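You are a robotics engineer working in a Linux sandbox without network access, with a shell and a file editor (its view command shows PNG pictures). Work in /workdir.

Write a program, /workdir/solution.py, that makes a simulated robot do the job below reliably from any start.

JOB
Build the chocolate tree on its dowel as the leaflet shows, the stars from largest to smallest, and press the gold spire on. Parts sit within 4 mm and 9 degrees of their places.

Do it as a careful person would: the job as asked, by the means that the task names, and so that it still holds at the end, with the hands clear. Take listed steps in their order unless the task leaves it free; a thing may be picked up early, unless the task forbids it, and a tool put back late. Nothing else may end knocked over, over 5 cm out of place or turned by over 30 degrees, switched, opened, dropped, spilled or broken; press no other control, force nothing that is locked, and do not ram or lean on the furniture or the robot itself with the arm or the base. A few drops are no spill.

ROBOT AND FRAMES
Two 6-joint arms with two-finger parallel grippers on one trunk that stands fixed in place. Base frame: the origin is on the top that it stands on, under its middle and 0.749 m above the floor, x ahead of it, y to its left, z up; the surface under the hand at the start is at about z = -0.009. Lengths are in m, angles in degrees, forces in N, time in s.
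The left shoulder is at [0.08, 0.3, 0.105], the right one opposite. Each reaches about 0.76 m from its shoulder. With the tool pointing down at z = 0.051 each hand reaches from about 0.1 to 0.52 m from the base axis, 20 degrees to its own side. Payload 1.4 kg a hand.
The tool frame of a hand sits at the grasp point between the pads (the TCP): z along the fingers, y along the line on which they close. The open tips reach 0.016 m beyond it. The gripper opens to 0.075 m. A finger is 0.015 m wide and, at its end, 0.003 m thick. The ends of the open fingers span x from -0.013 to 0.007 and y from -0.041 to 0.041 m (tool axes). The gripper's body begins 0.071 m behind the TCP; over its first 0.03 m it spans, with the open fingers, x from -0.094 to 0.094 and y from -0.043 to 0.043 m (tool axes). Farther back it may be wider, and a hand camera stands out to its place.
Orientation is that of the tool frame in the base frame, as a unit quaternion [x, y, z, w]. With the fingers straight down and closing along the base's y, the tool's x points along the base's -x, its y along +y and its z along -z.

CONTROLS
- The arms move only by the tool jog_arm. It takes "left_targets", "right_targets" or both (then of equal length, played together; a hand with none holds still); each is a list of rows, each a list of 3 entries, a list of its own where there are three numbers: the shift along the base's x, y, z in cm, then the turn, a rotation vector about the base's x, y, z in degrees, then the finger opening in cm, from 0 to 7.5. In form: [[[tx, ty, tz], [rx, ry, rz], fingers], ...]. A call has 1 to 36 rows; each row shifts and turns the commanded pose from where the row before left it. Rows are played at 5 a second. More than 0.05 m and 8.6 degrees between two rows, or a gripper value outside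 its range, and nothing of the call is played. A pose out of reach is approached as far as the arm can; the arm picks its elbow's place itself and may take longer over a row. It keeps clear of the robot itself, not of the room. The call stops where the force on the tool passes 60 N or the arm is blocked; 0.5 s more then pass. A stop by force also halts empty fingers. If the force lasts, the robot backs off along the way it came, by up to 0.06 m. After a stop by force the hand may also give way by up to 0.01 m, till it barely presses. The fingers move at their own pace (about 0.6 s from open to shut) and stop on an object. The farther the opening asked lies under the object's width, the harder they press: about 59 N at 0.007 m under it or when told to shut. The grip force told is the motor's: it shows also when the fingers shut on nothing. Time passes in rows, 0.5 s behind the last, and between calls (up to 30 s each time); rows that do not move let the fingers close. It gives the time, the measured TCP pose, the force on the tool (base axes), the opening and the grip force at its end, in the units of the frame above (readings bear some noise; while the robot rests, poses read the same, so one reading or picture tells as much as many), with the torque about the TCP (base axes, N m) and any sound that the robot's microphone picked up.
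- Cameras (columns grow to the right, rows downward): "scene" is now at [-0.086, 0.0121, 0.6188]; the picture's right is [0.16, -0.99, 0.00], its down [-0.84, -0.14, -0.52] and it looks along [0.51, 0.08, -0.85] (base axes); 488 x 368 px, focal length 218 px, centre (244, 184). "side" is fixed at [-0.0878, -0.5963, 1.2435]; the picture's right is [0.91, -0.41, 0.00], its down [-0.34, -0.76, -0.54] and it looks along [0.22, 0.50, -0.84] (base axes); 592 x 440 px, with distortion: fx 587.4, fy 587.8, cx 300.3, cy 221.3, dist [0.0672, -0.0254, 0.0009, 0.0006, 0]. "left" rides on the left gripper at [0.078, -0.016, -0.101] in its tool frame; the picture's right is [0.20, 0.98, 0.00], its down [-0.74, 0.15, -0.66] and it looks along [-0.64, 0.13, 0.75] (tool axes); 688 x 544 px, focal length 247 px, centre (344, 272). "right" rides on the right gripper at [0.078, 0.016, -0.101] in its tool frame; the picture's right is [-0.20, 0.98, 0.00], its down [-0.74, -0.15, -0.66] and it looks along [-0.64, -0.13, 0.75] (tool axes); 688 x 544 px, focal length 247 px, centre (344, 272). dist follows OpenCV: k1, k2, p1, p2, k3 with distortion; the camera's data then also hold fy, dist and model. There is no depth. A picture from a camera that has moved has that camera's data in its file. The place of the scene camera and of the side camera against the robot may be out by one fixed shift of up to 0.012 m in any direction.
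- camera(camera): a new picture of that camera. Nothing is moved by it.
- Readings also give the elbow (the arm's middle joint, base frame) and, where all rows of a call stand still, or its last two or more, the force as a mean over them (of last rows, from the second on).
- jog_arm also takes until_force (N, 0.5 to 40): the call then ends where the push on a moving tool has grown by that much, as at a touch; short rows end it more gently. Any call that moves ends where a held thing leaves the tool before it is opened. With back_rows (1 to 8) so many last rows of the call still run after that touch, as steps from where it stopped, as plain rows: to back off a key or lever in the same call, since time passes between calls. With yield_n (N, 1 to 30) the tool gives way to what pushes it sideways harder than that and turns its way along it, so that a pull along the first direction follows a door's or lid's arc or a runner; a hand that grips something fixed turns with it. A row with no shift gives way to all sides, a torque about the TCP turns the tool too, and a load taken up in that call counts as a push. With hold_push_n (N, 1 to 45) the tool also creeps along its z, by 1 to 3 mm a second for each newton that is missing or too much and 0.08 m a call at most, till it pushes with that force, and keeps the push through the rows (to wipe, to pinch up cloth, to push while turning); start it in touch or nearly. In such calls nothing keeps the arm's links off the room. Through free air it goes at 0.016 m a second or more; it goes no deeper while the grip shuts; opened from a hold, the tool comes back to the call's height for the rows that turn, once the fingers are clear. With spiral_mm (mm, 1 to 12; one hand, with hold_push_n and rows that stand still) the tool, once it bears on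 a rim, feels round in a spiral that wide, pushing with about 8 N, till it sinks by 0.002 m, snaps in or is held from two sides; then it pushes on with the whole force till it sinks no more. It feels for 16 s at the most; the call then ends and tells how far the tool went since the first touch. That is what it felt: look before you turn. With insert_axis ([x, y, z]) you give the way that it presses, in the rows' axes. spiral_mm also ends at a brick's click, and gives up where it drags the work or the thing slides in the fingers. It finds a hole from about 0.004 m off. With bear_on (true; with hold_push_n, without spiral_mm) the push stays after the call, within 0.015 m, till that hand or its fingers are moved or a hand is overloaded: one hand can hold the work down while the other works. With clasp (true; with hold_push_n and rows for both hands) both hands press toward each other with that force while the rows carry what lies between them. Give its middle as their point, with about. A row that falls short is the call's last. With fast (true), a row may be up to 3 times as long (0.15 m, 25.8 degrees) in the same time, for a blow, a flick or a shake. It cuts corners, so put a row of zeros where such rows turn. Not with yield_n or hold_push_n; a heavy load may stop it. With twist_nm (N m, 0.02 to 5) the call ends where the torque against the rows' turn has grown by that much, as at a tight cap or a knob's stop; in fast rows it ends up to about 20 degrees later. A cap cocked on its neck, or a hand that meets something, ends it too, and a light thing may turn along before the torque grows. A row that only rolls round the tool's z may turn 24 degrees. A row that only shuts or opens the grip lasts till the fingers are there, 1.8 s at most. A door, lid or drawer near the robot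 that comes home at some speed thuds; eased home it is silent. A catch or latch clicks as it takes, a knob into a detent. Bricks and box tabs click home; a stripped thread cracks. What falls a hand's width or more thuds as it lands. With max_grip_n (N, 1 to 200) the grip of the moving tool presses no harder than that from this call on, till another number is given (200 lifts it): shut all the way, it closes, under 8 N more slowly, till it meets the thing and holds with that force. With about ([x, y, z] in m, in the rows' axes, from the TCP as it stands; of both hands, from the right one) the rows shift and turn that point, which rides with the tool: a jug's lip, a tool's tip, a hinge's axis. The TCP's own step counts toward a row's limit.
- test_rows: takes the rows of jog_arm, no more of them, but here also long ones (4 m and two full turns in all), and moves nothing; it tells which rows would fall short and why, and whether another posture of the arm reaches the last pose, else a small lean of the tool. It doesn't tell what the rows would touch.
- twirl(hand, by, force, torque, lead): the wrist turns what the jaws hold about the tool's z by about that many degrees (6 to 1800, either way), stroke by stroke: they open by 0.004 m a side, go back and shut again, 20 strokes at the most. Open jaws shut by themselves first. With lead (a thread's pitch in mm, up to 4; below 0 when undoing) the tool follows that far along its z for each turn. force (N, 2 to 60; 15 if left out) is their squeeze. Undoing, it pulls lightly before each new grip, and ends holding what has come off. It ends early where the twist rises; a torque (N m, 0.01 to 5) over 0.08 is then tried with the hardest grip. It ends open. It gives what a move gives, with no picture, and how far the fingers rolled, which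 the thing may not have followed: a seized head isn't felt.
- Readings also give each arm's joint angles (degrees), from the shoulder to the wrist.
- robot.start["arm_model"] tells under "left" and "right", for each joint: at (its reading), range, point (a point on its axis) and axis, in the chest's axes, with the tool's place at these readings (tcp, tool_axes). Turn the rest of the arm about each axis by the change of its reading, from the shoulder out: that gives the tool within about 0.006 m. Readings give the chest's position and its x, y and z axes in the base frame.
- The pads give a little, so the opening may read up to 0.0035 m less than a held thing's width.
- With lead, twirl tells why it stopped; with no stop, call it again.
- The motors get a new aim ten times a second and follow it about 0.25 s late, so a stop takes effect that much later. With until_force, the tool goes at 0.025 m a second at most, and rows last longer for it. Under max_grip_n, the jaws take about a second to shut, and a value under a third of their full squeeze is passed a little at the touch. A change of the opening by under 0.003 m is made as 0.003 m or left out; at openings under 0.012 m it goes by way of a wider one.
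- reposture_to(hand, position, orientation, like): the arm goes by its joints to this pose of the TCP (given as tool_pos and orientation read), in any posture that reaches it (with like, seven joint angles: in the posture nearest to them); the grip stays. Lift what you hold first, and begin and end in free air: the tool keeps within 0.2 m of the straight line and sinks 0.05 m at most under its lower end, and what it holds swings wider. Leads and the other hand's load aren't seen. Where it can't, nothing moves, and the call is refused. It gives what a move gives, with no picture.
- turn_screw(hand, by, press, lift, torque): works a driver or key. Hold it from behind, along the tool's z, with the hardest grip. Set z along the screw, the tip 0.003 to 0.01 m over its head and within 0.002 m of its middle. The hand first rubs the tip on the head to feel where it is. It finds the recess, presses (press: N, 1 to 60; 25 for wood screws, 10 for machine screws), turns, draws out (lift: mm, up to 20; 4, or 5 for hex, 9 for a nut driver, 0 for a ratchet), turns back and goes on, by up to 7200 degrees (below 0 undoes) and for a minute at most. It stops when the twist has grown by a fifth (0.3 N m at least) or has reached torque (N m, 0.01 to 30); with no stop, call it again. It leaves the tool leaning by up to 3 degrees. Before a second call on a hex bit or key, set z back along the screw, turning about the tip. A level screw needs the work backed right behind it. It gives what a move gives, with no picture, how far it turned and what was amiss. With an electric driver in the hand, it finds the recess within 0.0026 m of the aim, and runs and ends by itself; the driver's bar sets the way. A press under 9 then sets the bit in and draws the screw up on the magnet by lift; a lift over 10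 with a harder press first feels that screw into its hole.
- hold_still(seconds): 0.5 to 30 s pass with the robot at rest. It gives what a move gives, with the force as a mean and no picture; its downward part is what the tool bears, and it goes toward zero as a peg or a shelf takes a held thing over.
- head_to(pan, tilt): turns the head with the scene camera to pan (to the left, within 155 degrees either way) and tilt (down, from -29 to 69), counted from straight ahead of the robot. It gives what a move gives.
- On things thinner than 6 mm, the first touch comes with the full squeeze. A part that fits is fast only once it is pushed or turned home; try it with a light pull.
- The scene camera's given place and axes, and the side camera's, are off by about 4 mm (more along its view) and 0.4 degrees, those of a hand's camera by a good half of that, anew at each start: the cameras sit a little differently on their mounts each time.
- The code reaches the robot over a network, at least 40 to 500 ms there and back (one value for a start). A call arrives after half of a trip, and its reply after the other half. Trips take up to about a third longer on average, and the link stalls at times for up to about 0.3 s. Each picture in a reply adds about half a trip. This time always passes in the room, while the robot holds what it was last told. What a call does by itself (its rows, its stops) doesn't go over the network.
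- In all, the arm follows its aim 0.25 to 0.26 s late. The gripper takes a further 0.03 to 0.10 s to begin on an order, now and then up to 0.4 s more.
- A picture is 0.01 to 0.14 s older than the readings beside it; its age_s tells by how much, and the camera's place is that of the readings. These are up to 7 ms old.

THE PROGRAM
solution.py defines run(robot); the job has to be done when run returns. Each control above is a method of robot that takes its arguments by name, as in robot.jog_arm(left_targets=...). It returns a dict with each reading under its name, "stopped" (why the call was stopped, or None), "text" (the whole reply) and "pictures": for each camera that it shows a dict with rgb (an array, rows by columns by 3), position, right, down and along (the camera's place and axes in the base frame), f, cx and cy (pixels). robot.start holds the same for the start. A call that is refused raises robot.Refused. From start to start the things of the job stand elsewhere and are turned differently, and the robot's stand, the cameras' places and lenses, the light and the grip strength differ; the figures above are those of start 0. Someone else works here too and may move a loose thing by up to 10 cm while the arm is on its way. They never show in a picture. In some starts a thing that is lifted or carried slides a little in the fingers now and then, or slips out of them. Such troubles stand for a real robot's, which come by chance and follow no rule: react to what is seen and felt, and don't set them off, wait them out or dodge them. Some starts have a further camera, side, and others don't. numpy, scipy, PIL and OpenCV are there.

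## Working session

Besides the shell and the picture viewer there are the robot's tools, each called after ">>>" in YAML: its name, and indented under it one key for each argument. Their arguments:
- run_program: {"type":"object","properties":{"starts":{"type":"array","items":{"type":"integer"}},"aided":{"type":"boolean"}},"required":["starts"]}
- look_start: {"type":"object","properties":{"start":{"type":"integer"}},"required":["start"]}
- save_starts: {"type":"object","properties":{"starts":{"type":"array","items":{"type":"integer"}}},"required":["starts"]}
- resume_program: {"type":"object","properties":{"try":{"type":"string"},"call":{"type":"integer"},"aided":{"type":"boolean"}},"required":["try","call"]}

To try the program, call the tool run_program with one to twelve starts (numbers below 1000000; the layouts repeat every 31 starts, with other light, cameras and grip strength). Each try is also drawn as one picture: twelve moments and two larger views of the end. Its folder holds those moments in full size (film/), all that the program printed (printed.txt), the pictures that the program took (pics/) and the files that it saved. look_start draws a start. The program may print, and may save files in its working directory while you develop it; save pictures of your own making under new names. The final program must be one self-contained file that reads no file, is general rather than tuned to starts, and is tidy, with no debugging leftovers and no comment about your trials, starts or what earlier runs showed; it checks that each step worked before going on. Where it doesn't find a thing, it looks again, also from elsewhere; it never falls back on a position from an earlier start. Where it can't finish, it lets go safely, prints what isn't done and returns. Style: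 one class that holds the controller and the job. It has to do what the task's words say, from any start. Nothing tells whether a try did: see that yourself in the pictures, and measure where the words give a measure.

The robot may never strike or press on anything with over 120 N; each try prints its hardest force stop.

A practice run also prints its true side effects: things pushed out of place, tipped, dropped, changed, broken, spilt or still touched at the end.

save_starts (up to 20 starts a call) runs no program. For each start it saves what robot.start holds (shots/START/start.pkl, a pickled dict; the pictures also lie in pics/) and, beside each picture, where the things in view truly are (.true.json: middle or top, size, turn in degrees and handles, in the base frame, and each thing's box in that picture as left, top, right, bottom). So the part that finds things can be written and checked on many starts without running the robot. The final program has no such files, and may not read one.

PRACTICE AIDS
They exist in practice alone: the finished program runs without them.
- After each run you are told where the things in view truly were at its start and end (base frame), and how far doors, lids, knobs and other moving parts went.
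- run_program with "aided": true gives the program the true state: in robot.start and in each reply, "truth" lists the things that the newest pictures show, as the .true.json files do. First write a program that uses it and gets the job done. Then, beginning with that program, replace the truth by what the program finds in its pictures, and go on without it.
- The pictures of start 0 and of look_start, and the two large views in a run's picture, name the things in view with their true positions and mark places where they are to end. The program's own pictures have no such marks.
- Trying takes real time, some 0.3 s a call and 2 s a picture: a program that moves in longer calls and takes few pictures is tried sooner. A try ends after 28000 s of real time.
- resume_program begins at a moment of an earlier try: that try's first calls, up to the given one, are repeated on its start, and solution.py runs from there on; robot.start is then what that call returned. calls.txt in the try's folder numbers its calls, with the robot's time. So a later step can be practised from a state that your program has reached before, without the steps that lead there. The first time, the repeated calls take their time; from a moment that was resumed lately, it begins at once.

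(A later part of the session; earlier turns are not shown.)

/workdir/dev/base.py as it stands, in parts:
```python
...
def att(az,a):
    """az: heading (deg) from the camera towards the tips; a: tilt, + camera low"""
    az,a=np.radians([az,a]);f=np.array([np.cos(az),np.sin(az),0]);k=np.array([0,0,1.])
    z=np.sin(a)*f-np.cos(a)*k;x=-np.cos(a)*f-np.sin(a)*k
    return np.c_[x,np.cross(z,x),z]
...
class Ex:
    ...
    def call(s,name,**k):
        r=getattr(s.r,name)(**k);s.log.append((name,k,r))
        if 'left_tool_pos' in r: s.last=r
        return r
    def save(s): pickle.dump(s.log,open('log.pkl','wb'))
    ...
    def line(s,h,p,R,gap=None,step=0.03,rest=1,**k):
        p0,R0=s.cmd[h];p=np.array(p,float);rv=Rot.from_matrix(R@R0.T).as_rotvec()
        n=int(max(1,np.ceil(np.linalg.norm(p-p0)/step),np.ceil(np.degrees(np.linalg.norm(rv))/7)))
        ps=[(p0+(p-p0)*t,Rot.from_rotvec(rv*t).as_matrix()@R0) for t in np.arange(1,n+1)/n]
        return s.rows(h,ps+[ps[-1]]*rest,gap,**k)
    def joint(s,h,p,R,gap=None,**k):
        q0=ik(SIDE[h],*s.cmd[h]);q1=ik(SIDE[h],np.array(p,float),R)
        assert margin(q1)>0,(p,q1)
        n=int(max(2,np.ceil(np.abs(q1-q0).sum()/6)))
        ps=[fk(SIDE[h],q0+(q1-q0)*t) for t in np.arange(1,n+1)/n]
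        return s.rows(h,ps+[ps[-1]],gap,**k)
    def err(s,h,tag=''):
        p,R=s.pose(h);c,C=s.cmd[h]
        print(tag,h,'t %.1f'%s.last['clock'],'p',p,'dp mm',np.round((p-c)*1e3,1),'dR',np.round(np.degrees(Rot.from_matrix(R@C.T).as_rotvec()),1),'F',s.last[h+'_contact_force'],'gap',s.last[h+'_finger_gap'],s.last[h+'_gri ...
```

View /workdir/runs/005_start8/film.png

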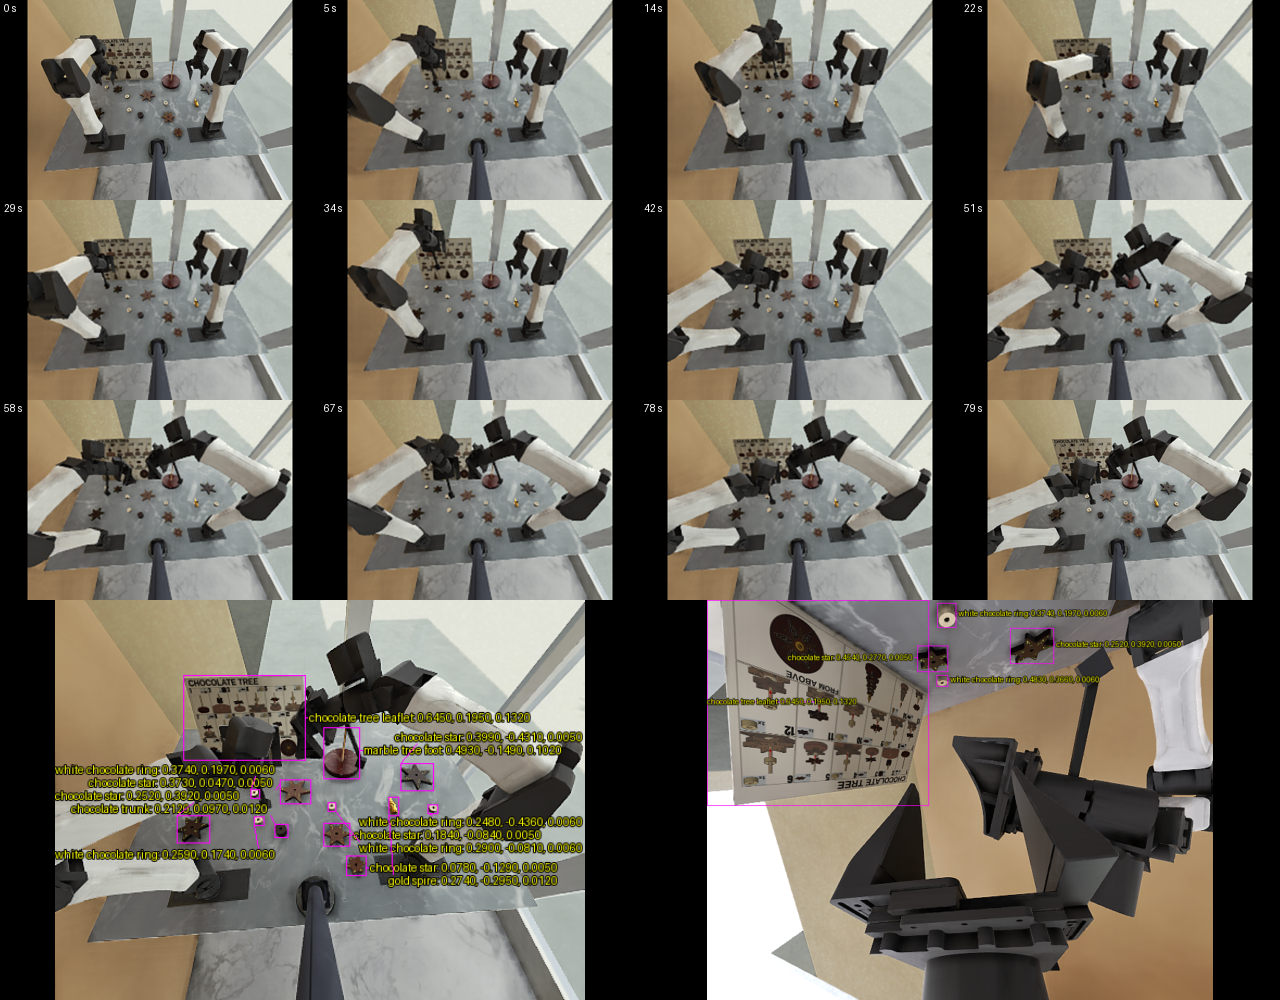

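```bash
cd /workdir; python3 -c "
import cv2,numpy as np
P='runs/005_start8/pics/'
ims=[cv2.imread(P+f'{i:03d}_left.png')[::-1,::-1] for i in (2,8,10,13,15,20)]
cv2.imwrite('v/a.png',np.vstack([np.hstack(ims[i*3:i*3+3]) for i in range(2)]))
ims=[cv2.imread(P+f'{i}.png')[::-1,::-1] for i in ('028_right','030_right','033_right','038_right','042_right','034_left')]
cv2.imwrite('v/b.png',np.vstack([np.hstack(ims[i*3:i*3+3]) for i in range(2)]))
"
```

```text
(no output)
```

View /workdir/v/a.png

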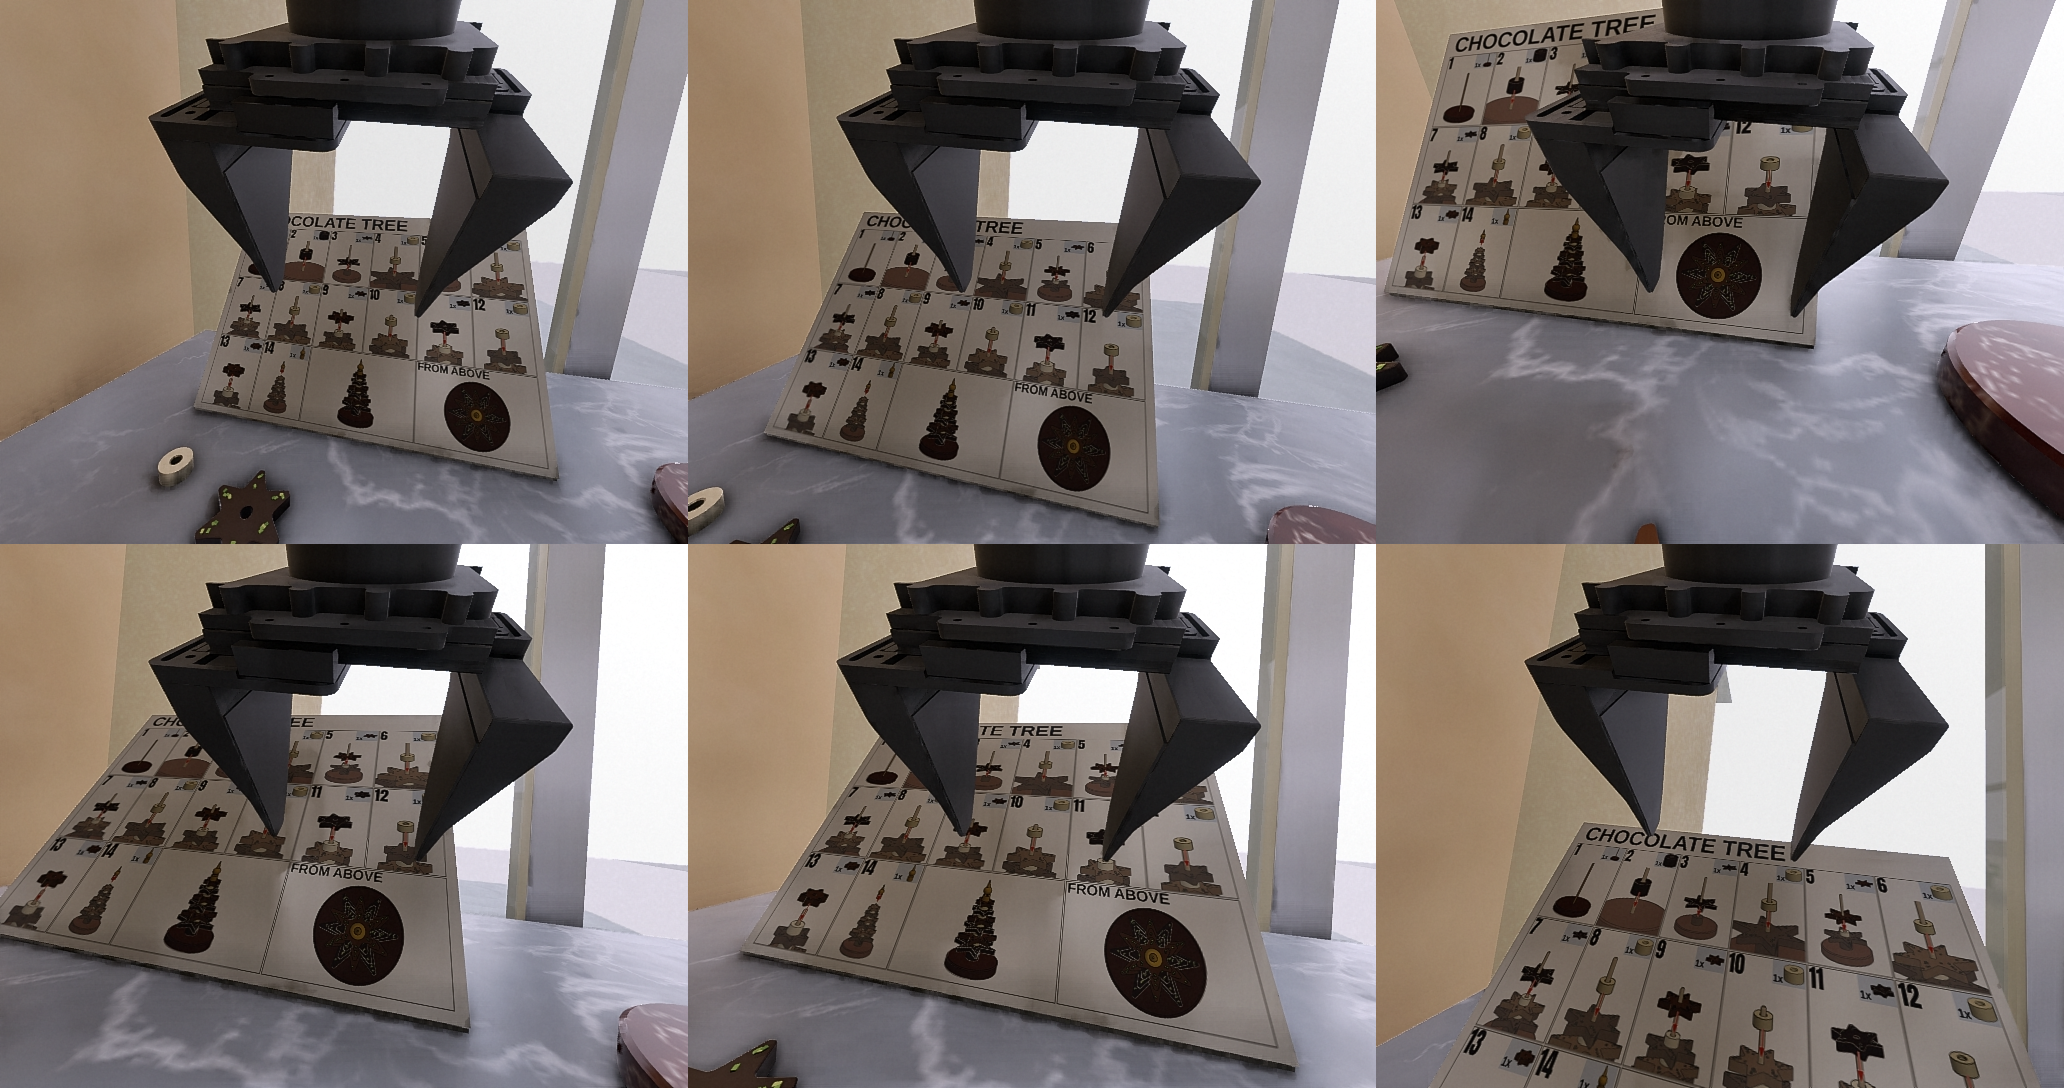

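View /workdir/v/b.png

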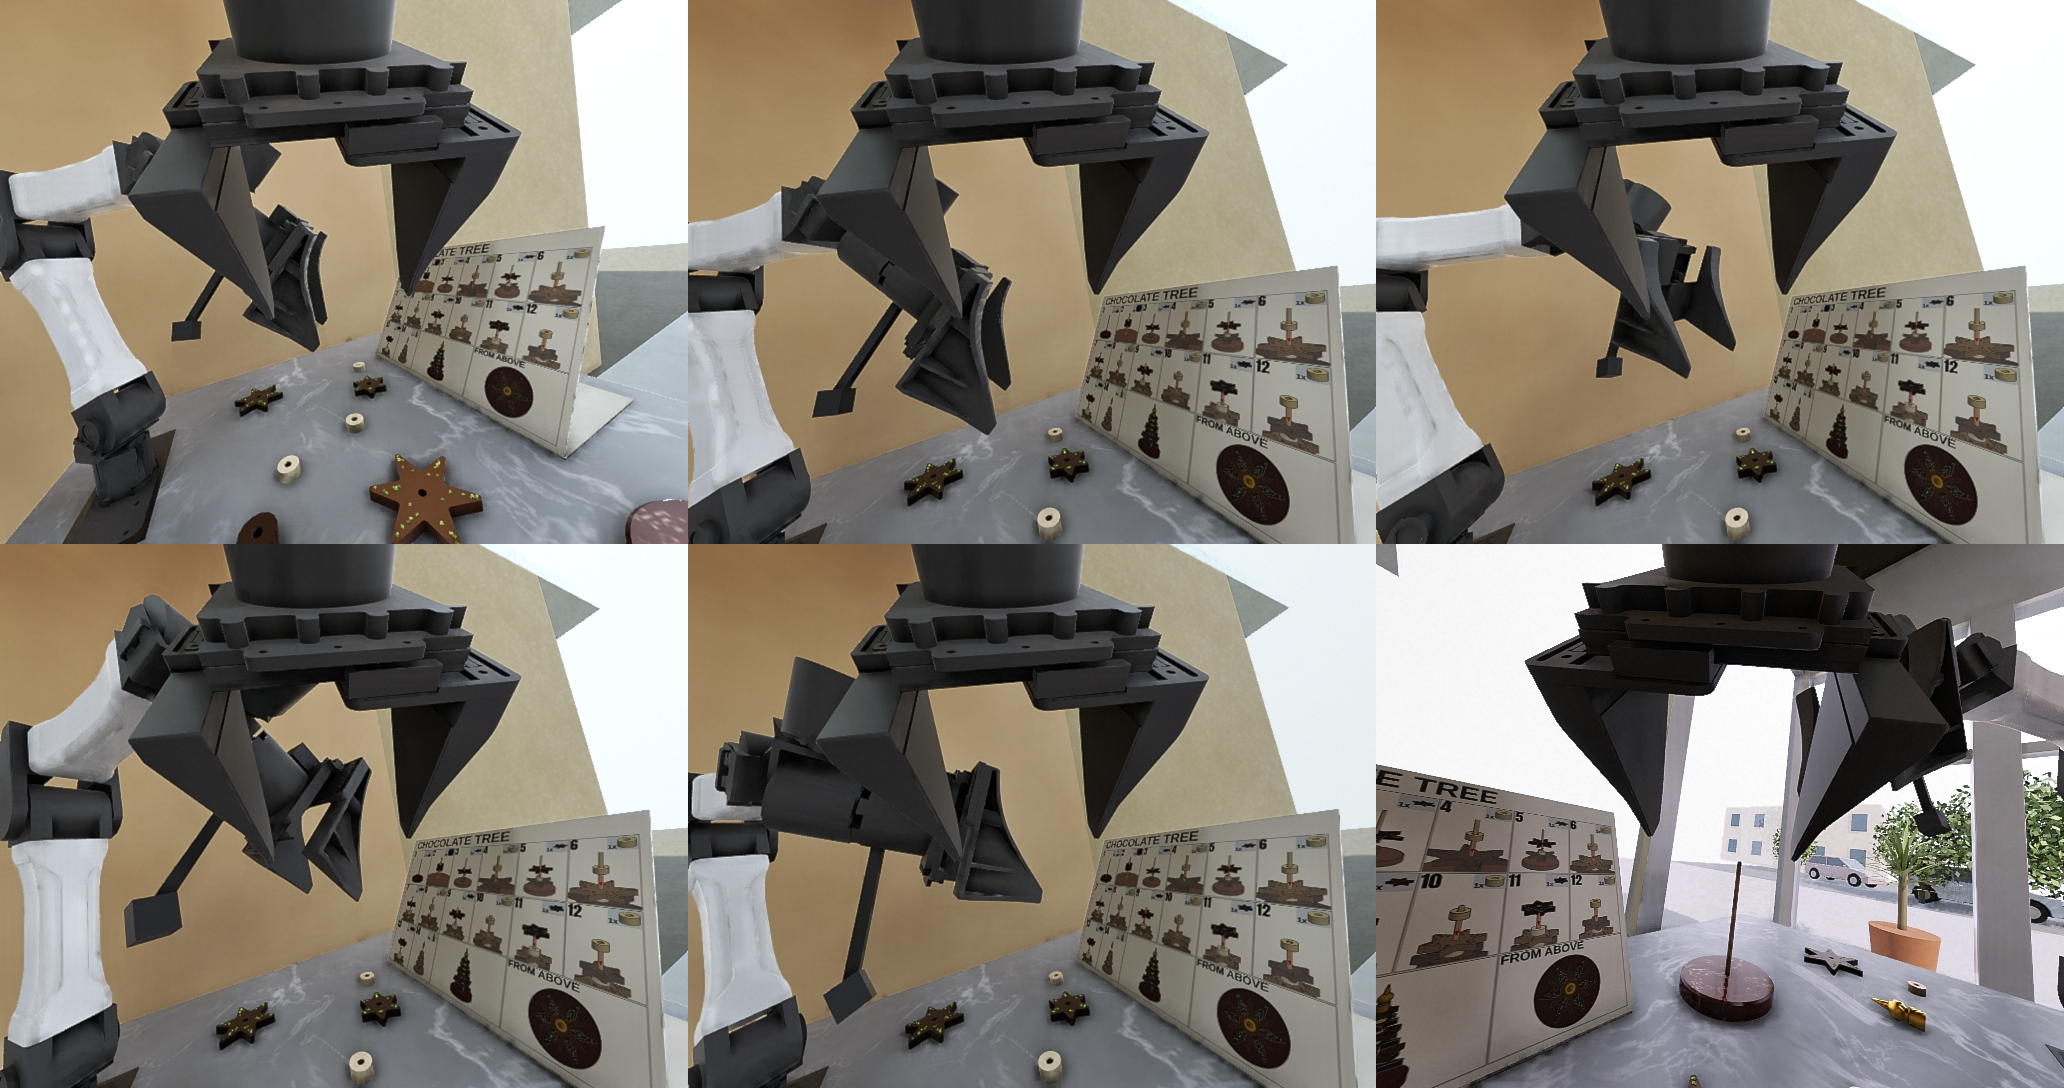

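```bash
cd /workdir; python3 -c "
import cv2,numpy as np
P='runs/005_start8/pics/'
im=cv2.imread(P+'015_left.png')[::-1,::-1]
# leaflet lower right panel rectified
src=np.float32([[1066-688,878-544],[1237-688,899-544],[1287-688,1049-544],[1066-688,1010-544]])
H=cv2.getPerspectiveTransform(src,np.float32([[0,0],[1000,0],[1000,800],[0,800]]))
w=cv2.warpPerspective(im,H,(1000,800),flags=cv2.INTER_CUBIC)
w=np.clip((w/255.)**0.7*330,0,255).astype(np.uint8)
im2=cv2.imread(P+'010_left.png')[::-1,::-1]
w2=cv2.resize(im2[205:335,150:410],None,fx=6.15,fy=6.15,interpolation=cv2.INTER_CUBIC)[:800,600:1600]
w2=np.clip((w2/255.)**0.7*330,0,255).astype(np.uint8)
cv2.imwrite('v/a.png',np.hstack([w,cv2.resize(w2,(1000,800))]))
im=cv2.imread(P+'030_right.png')[::-1,::-1];im2=cv2.imread(P+'042_right.png')[::-1,::-1]
g=lambda w:np.clip((w/255.)**0.6*300,0,255).astype(np.uint8)
cv2.imwrite('v/b.png',np.hstack([g(cv2.resize(im[160:460,80:380],None,fx=3.2,fy=3.2,interpolation=cv2.INTER_CUBIC)),g(cv2.resize(im2[100:500,0:400],None,fx=2.4,fy=2.4,interpolation=cv2.INTER_CUBIC))]))
"
```

```text
(no output)
```

View /workdir/v/a.png

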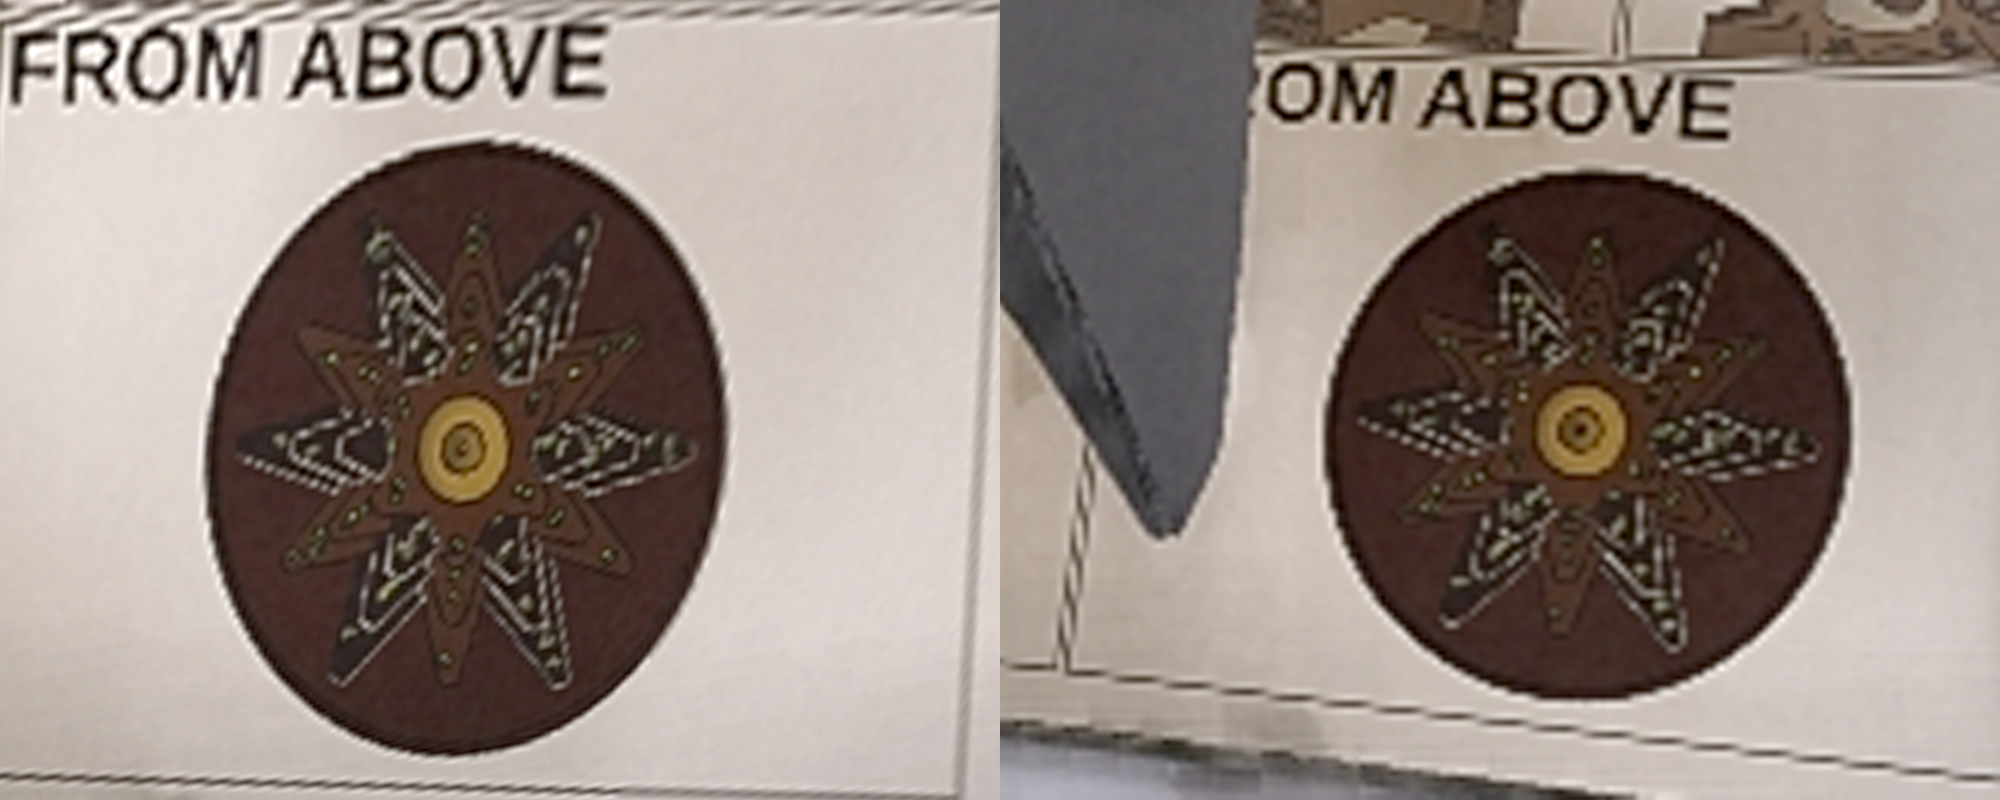

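View /workdir/v/b.png

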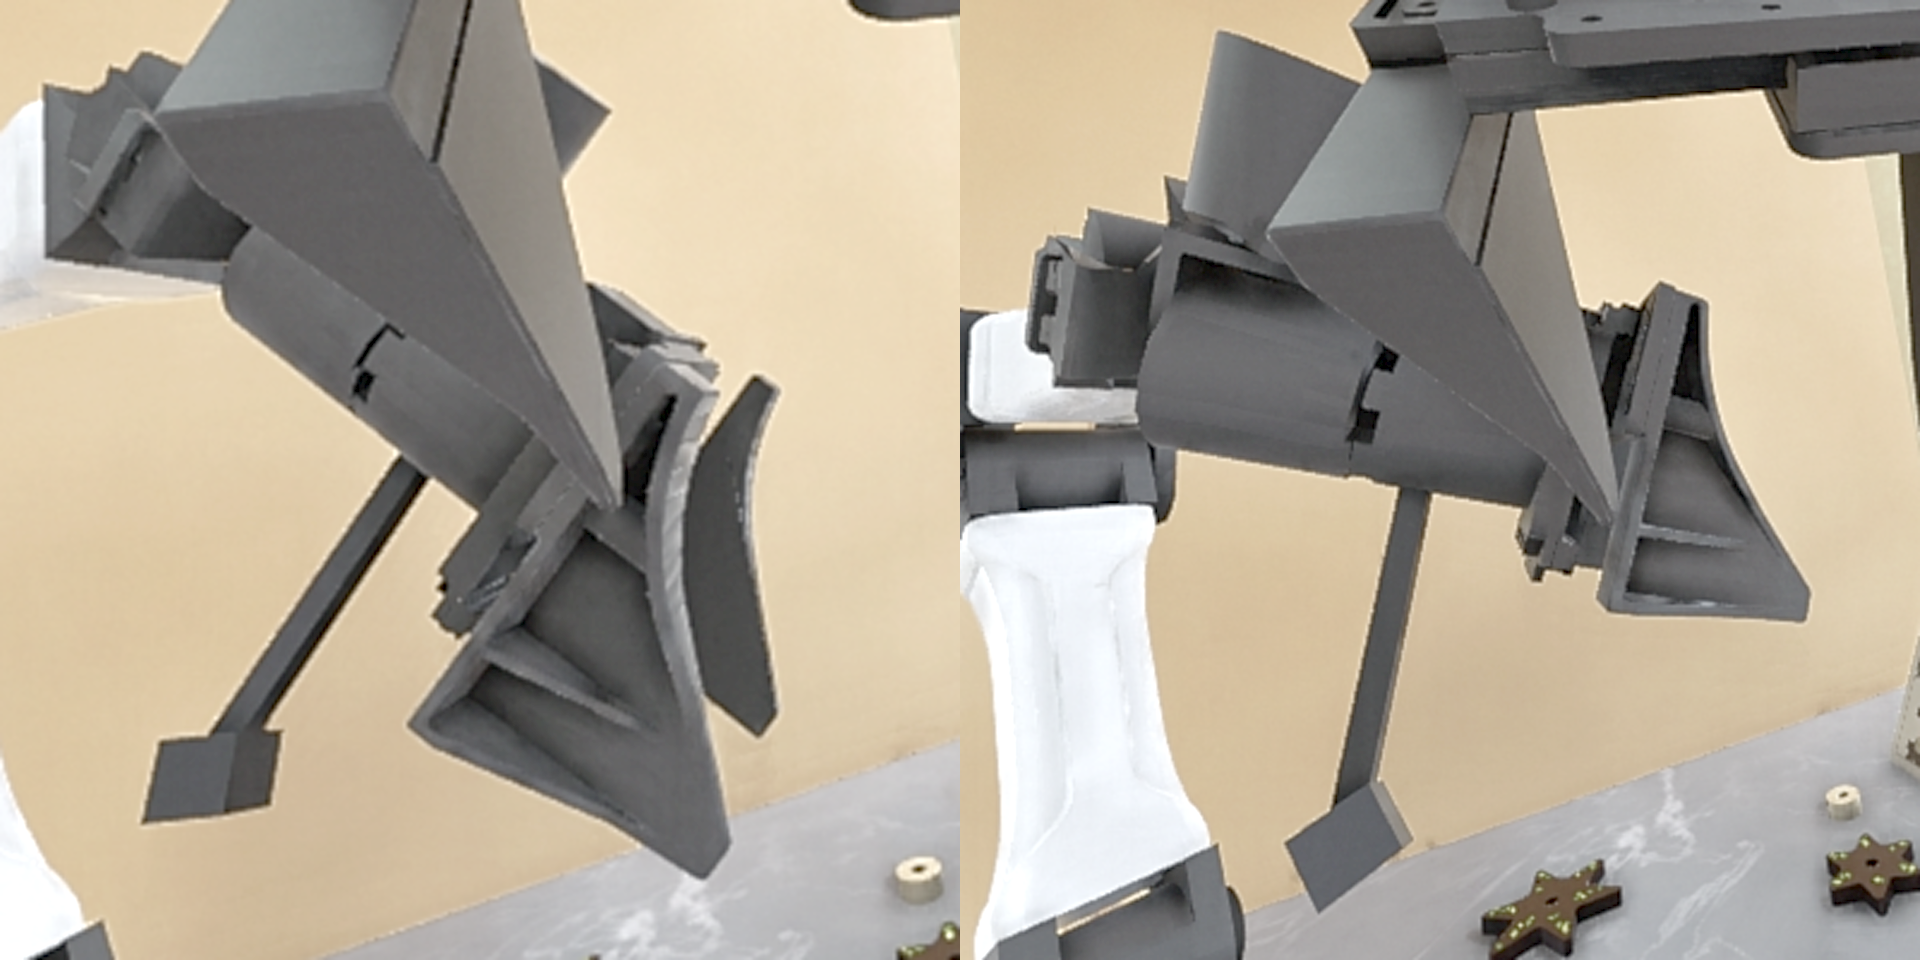

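```bash
cd /workdir; cat dev/base.py > solution.py; cat >> solution.py <<'E'
def H(az): return np.array([np.cos(np.radians(az)),np.sin(np.radians(az)),0])
def run(robot):
    e=Ex(robot)
    def shot(h,p,az,a,gap=None):
        e.joint(h,p,att(az,a),gap);e.err(h);e.call('camera',camera=h)
    K=np.array([0,0,1.])
    try:
        # spire
        c=np.array([0.274,-0.295,0])
        shot('right',c+K*0.12,0,0)
        shot('right',c+K*0.06+H(90)*0.05,90,0)
        shot('right',c+K*0.045+H(90)*0.05,90,15)
        shot('right',c+K*0.06+H(0)*0.04,0,20)
        shot('right',c+K*0.06+H(-90)*0.05,-90,10)
        shot('right',c+K*0.12,0,0)
        for c,az in (((0.29,-0.081,0),45),((0.184,-0.084,0),60),((0.078,-0.129,0),80),((0.399,-0.431,0),-20)):
            c=np.array(c)
            shot('right',c+K*0.10+H(az)*0.02,az,0)
            shot('right',c+K*0.04+H(az)*0.05,az,0)
            shot('right',c+K*0.04+H(az)*0.04,az,25)
            e.line('right',c+K*0.12,att(az,10))
        c=np.array([0.493,-0.149,0])
        e.joint('right',(0.3,-0.25,0.27),att(20,40))
        shot('right',c+K*0.26-H(20)*0.03,20,35)
        shot('right',c+K*0.235,20,35)
        shot('right',c+K*0.25+H(20)*0.04,20,45)
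        shot('right',c+K*0.26-H(20)*0.06,20,45)
        shot('right',c+K*0.12-H(20)*0.07,20,35)
        shot('right',c+K*0.06-H(20)*0.07,20,35)
        e.joint('right',(0.3,-0.3,0.2),att(0,30))
        for c,az in (((0.212,0.097,0),-50),((0.373,0.047,0),-40),((0.252,0.392,0),20),((0.454,0.277,0),0)):
            c=np.array(c)
            shot('left',c+K*0.10+H(az)*0.02,az,0)
            shot('left',c+K*0.055+H(az)*0.03,az,0)
            shot('left',c+K*0.055+H(az)*0.02,az,25)
            e.line('left',c+K*0.12,att(az,10))
        for g in (5,3,1.5,0):
            e.line('left',*e.cmd['left'],gap=g,rest=4);e.err('left');e.call('camera',camera='left')
    finally: e.save()
E
cat > dev/dry.py <<'E'
import sys,pickle,runpy,numpy as np
class R:
    def __init__(s): s.start=pickle.load(open('/workdir/shots/8/start.pkl','rb'))
    def __getattr__(s,n): return lambda **k: s.start
import os;os.chdir('/tmp');runpy.run_path('/workdir/solution.py')['run'](R())
E
python3 dev/dry.py | tail -1
```

```text
 left t 0.0 p [0.3987 0.2972 0.1314] dp mm [173.8 215.5  76.4] dR [10.4 23.3 49.3] F [-0.8, 0.1, -0.4] gap 0.0751 0.1Traceback (most recent call last):
  File "/workdir/dev/dry.py", line 5, in <module>
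    import os;os.chdir('/tmp');runpy.run_path('/workdir/solution.py')['run'](R())
                               ~~~~~~~~~~~~~~~~~~~~~~~~~~~~~~~~~~~~~~~~~~~~~^^^^^
  File "/workdir/solution.py", line 104, in run
    shot('left',c+K*0.10+H(az)*0.02,az,0)
    ~~~~^^^^^^^^^^^^^^^^^^^^^^^^^^^^^^^^^
  File "/workdir/solution.py", line 76, in shot
    e.joint(h,p,att(az,a),gap);e.err(h);e.call('camera',camera=h)
    ~~~~~~~^^^^^^^^^^^^^^^^^^^
  File "/workdir/solution.py", line 65, in joint
    assert margin(q1)>0,(p,q1)
           ^^^^^^^^^^^^
AssertionError: (array([0.3883, 0.0341, 0.1   ]), array([39.0931, 50.3461, 38.027 , 91.627 , 90.    , -0.9069]))
```

```bash
cd /workdir; sed -i "s/shot('left',c+K\*0.10+H(az)\*0.02,az,0)/shot('left',c+K*0.10+H(az)*0.02,az,10)/; s/shot('left',c+K\*0.055+H(az)\*0.03,az,0)/shot('left',c+K*0.055+H(az)*0.03,az,5)/" solution.py; python3 dev/dry.py | tail -1
```

```text
 left t 0.0 p [0.3987 0.2972 0.1314] dp mm [-55.3  20.2  11.4] dR [-0.4  9.8  0.2] F [-0.8, 0.1, -0.4] gap 0.0751 0.1
```

>>> run_program:
  starts: [8]
  aided: true

```text
start 8: the program ran to its end; ended at 175 s after 91 calls; force stops 0; side effects: none; picture: runs/006_start8/film.png
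truly, at the start (base frame, m): marble tree foot middle [0.493, -0.149, 0.102], turned -22.0 degrees; chocolate trunk middle [0.212, 0.097, 0.012], turned -54.0 degrees; chocolate star middle [0.399, -0.431, 0.005], turned -133.0 degrees; white chocolate ring middle [0.259, 0.174, 0.006], turned 57.0 degrees; chocolate star middle [0.373, 0.047, 0.005], turned -101.0 degrees; white chocolate ring middle [0.374, 0.197, 0.006], turned 178.0 degrees; chocolate star middle [0.252, 0.392, 0.005], turned 38.0 degrees; white chocolate ring middle [0.248, -0.436, 0.006], turned 70.0 degrees; chocolate star middle [0.184, -0.084, 0.005], turned 85.0 degrees; white chocolate ring middle [0.29, -0.081, 0.006], turned -101.0 degrees; chocolate star middle [0.454, 0.277, 0.005], turned 65.0 degrees; white chocolate ring middle [0.483, 0.366, 0.006], turned 83.0 degrees; chocolate star middle [0.078, -0.129, 0.005], turned 34.0 degrees; gold spire middle [0.274, -0.295, 0.012], turned 178.0 degrees; chocolate tree leaflet middle [0.645, 0.195, 0.132], turned -93.0 degrees
truly, at the end (base frame, m): marble tree foot middle [0.493, -0.149, 0.102], turned -22.0 degrees; chocolate trunk middle [0.212, 0.097, 0.012], turned -54.0 degrees; chocolate star middle [0.399, -0.431, 0.005], turned -133.0 degrees; white chocolate ring middle [0.259, 0.174, 0.006], turned 57.0 degrees; chocolate star middle [0.373, 0.047, 0.005], turned -101.0 degrees; white chocolate ring middle [0.374, 0.197, 0.006], turned 178.0 degrees; chocolate star middle [0.252, 0.392, 0.005], turned 38.0 degrees; white chocolate ring middle [0.248, -0.436, 0.006], turned 70.0 degrees; chocolate star middle [0.184, -0.084, 0.005], turned 85.0 degrees; white chocolate ring middle [0.29, -0.081, 0.006], turned -101.0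 degrees; chocolate star middle [0.454, 0.277, 0.005], turned 65.0 degrees; white chocolate ring middle [0.483, 0.366, 0.006], turned 83.0 degrees; chocolate star middle [0.078, -0.129, 0.005], turned 34.0 degrees; gold spire middle [0.274, -0.295, 0.012], turned 178.0 degrees; chocolate tree leaflet middle [0.645, 0.195, 0.132], turned -93.0 degrees
 -0.6] dR [-0.  -0.4  0.3] F [-4.9, -2.2, -5.8] gap 0.0751 0.0
 right t 94.4 p [ 0.491  -0.1484  0.2342] dp mm [-2.   0.6 -0.8] dR [-0.2  0.1  0.4] F [-5.3, -2.3, -3.7] gap 0.0751 0.0
 right t 96.3 p [ 0.5288 -0.136   0.2492] dp mm [-1.8 -0.7 -0.8] dR [-0.4  0.3  0.2] F [2.8, 1.5, 2.5] gap 0.0751 0.0
 right t 99.7 p [ 0.4351 -0.1698  0.2565] dp mm [-1.5 -0.3 -3.5] dR [-0.5  0.4 -0.1] F [4.0, 1.7, 3.3] gap 0.0751 0.1
 right t 102.7 p [ 0.4258 -0.1731  0.12  ] dp mm [-1.4 -0.2  0. ] dR [-0.1 -0.  -0.1] F [1.7, 0.4, 1.7] gap 0.0751 0.0
 right t 105.1 p [ 0.426  -0.1737  0.0598] dp mm [-1.2 -0.8 -0.2] dR [-0.1  0.  -0.2] F [0.8, 0.5, 1.1] gap 0.0751 0.2
 left t 115.6 p [0.2252 0.0823 0.0985] dp mm [ 0.3  0.6 -1.5] dR [0.3 0.4 0.2] F [2.4, -1.9, 1.2] gap 0.0751 0.1
 left t 117.6 p [0.2308 0.0752 0.0561] dp mm [-0.5  1.2  1.1] dR [-0.1 -0.4  0.2] F [-0.9, -0.7, 1.7] gap 0.0751 0.1
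 left t 121.2 p [0.2243 0.082  0.0554] dp mm [-0.6  0.3  0.4] dR [0.3 0.3 0. ] F [2.4, -2.7, 0.3] gap 0.0751 0.0
 left t 127.9 p [0.3889 0.0336 0.0986] dp mm [ 0.6 -0.5 -1.4] dR [ 0.2 -0.1 -0. ] F [5.7, -5.8, 1.9] gap 0.0751 0.1
 left t 129.9 p [0.3952 0.0285 0.0559] dp mm [-0.8  0.8  0.9] dR [-0.1 -0.2 -0. ] F [-8.5, 5.8, -1.5] gap 0.0751 0.1
 left t 134.5 p [0.3876 0.0356 0.0535] dp mm [-0.7  1.5 -1.5] dR [0.4 0.  0.1] F [4.5, -3.2, 1.0] gap 0.0751 0.0
 left t 143.2 p [0.2702 0.3981 0.1003] dp mm [-0.6 -0.7  0.3] dR [0.2 0.2 0.1] F [3.8, 1.4, 1.6] gap 0.0751 0.1
 left t 145.4 p [0.2801 0.4021 0.0571] dp mm [-0.1 -0.2  2.1] dR [ 0.1 -0.2  0.1] F [-0.8, 0.8, 1.0] gap 0.0751 0.1
 left t 149.0 p [0.2696 0.4002 0.055 ] dp mm [-1.2  1.4  0. ] dR [-0.1  0.6  0.3] F [3.2, 0.0, 0.9] gap 0.0751 0.1
 left t 156.6 p [0.4741 0.2778 0.1004] dp mm [0.1 0.8 0.4] dR [-0.1 -0.2  0.1] F [-8.4, 0.3, -4.0] gap 0.0751 0.1
 left t 158.5 p [0.484  0.2778 0.0557] dp mm [0.  0.8 0.7] dR [ 0.1 -0.   0.2] F [-7.7, 0.4, -1.4] gap 0.0751 0.0
 left t 163.1 p [0.473  0.278  0.0537] dp mm [-1.   1.  -1.3] dR [ 0.   0.6 -0.1] F [4.7, -0.3, 0.6] gap 0.0751 0.1
 left t 167.0 p [0.4528 0.2799 0.121 ] dp mm [-1.2  2.9  1. ] dR [ 0.1 -0.1  0.2] F [-7.2, -0.2, -2.7] gap 0.0499 0.0
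 left t 169.4 p [0.4526 0.2795 0.1202] dp mm [-1.4  2.5  0.2] dR [ 0.2 -0.1  0.1] F [-0.6, -0.5, -0.6] gap 0.0299 0.1
 left t 171.8 p [0.4526 0.2795 0.1202] dp mm [-1.4  2.5  0.2] dR [ 0.2 -0.1  0.1] F [0.0, 0.2, 0.7] gap 0.0151 0.0
 left t 174.2 p [0.4526 0.2795 0.1202] dp mm [-1.4  2.5  0.2] dR [ 0.2 -0.1  0.1] F [-0.1, 0.2, -0.5] gap 0.0 43.0
```

```bash
cd /workdir; cat > dev/sheet.py <<'E'
import sys,glob,cv2,numpy as np,os
def sheet(files,out,cols=3,scale=1.0,crop=None,flip=True):
    ims=[]
    for f in files:
        im=cv2.imread(f) if isinstance(f,str) else f
        if flip and isinstance(f,str) and ('left' in f or 'right' in f): im=im[::-1,::-1]
        if crop: im=im[crop[1]:crop[3],crop[0]:crop[2]]
        im=cv2.resize(im,None,fx=scale,fy=scale,interpolation=cv2.INTER_CUBIC if scale>1 else cv2.INTER_AREA).copy()
        if isinstance(f,str): cv2.putText(im,os.path.basename(f)[:-4],(3,14),0,0.5,(0,255,255),1)
        ims.append(im)
    h=max(i.shape[0] for i in ims);w=max(i.shape[1] for i in ims)
    ims=[np.pad(i,((0,h-i.shape[0]),(0,w-i.shape[1]),(0,0))) for i in ims]
    while len(ims)%cols: ims.append(ims[0]*0)
    cv2.imwrite(out,np.vstack([np.hstack(ims[i:i+cols]) for i in range(0,len(ims),cols)]))
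E
python3 -c "
import sys;sys.path.insert(0,'dev')
from sheet import *
F=sorted(f for f in glob.glob('runs/006_start8/pics/*.png') if '/000' not in f);print(len(F))
sheet(F[:18],'v/a.png',5,0.6);sheet(F[18:],'v/b.png',5,0.6)"
```

```text
40
```

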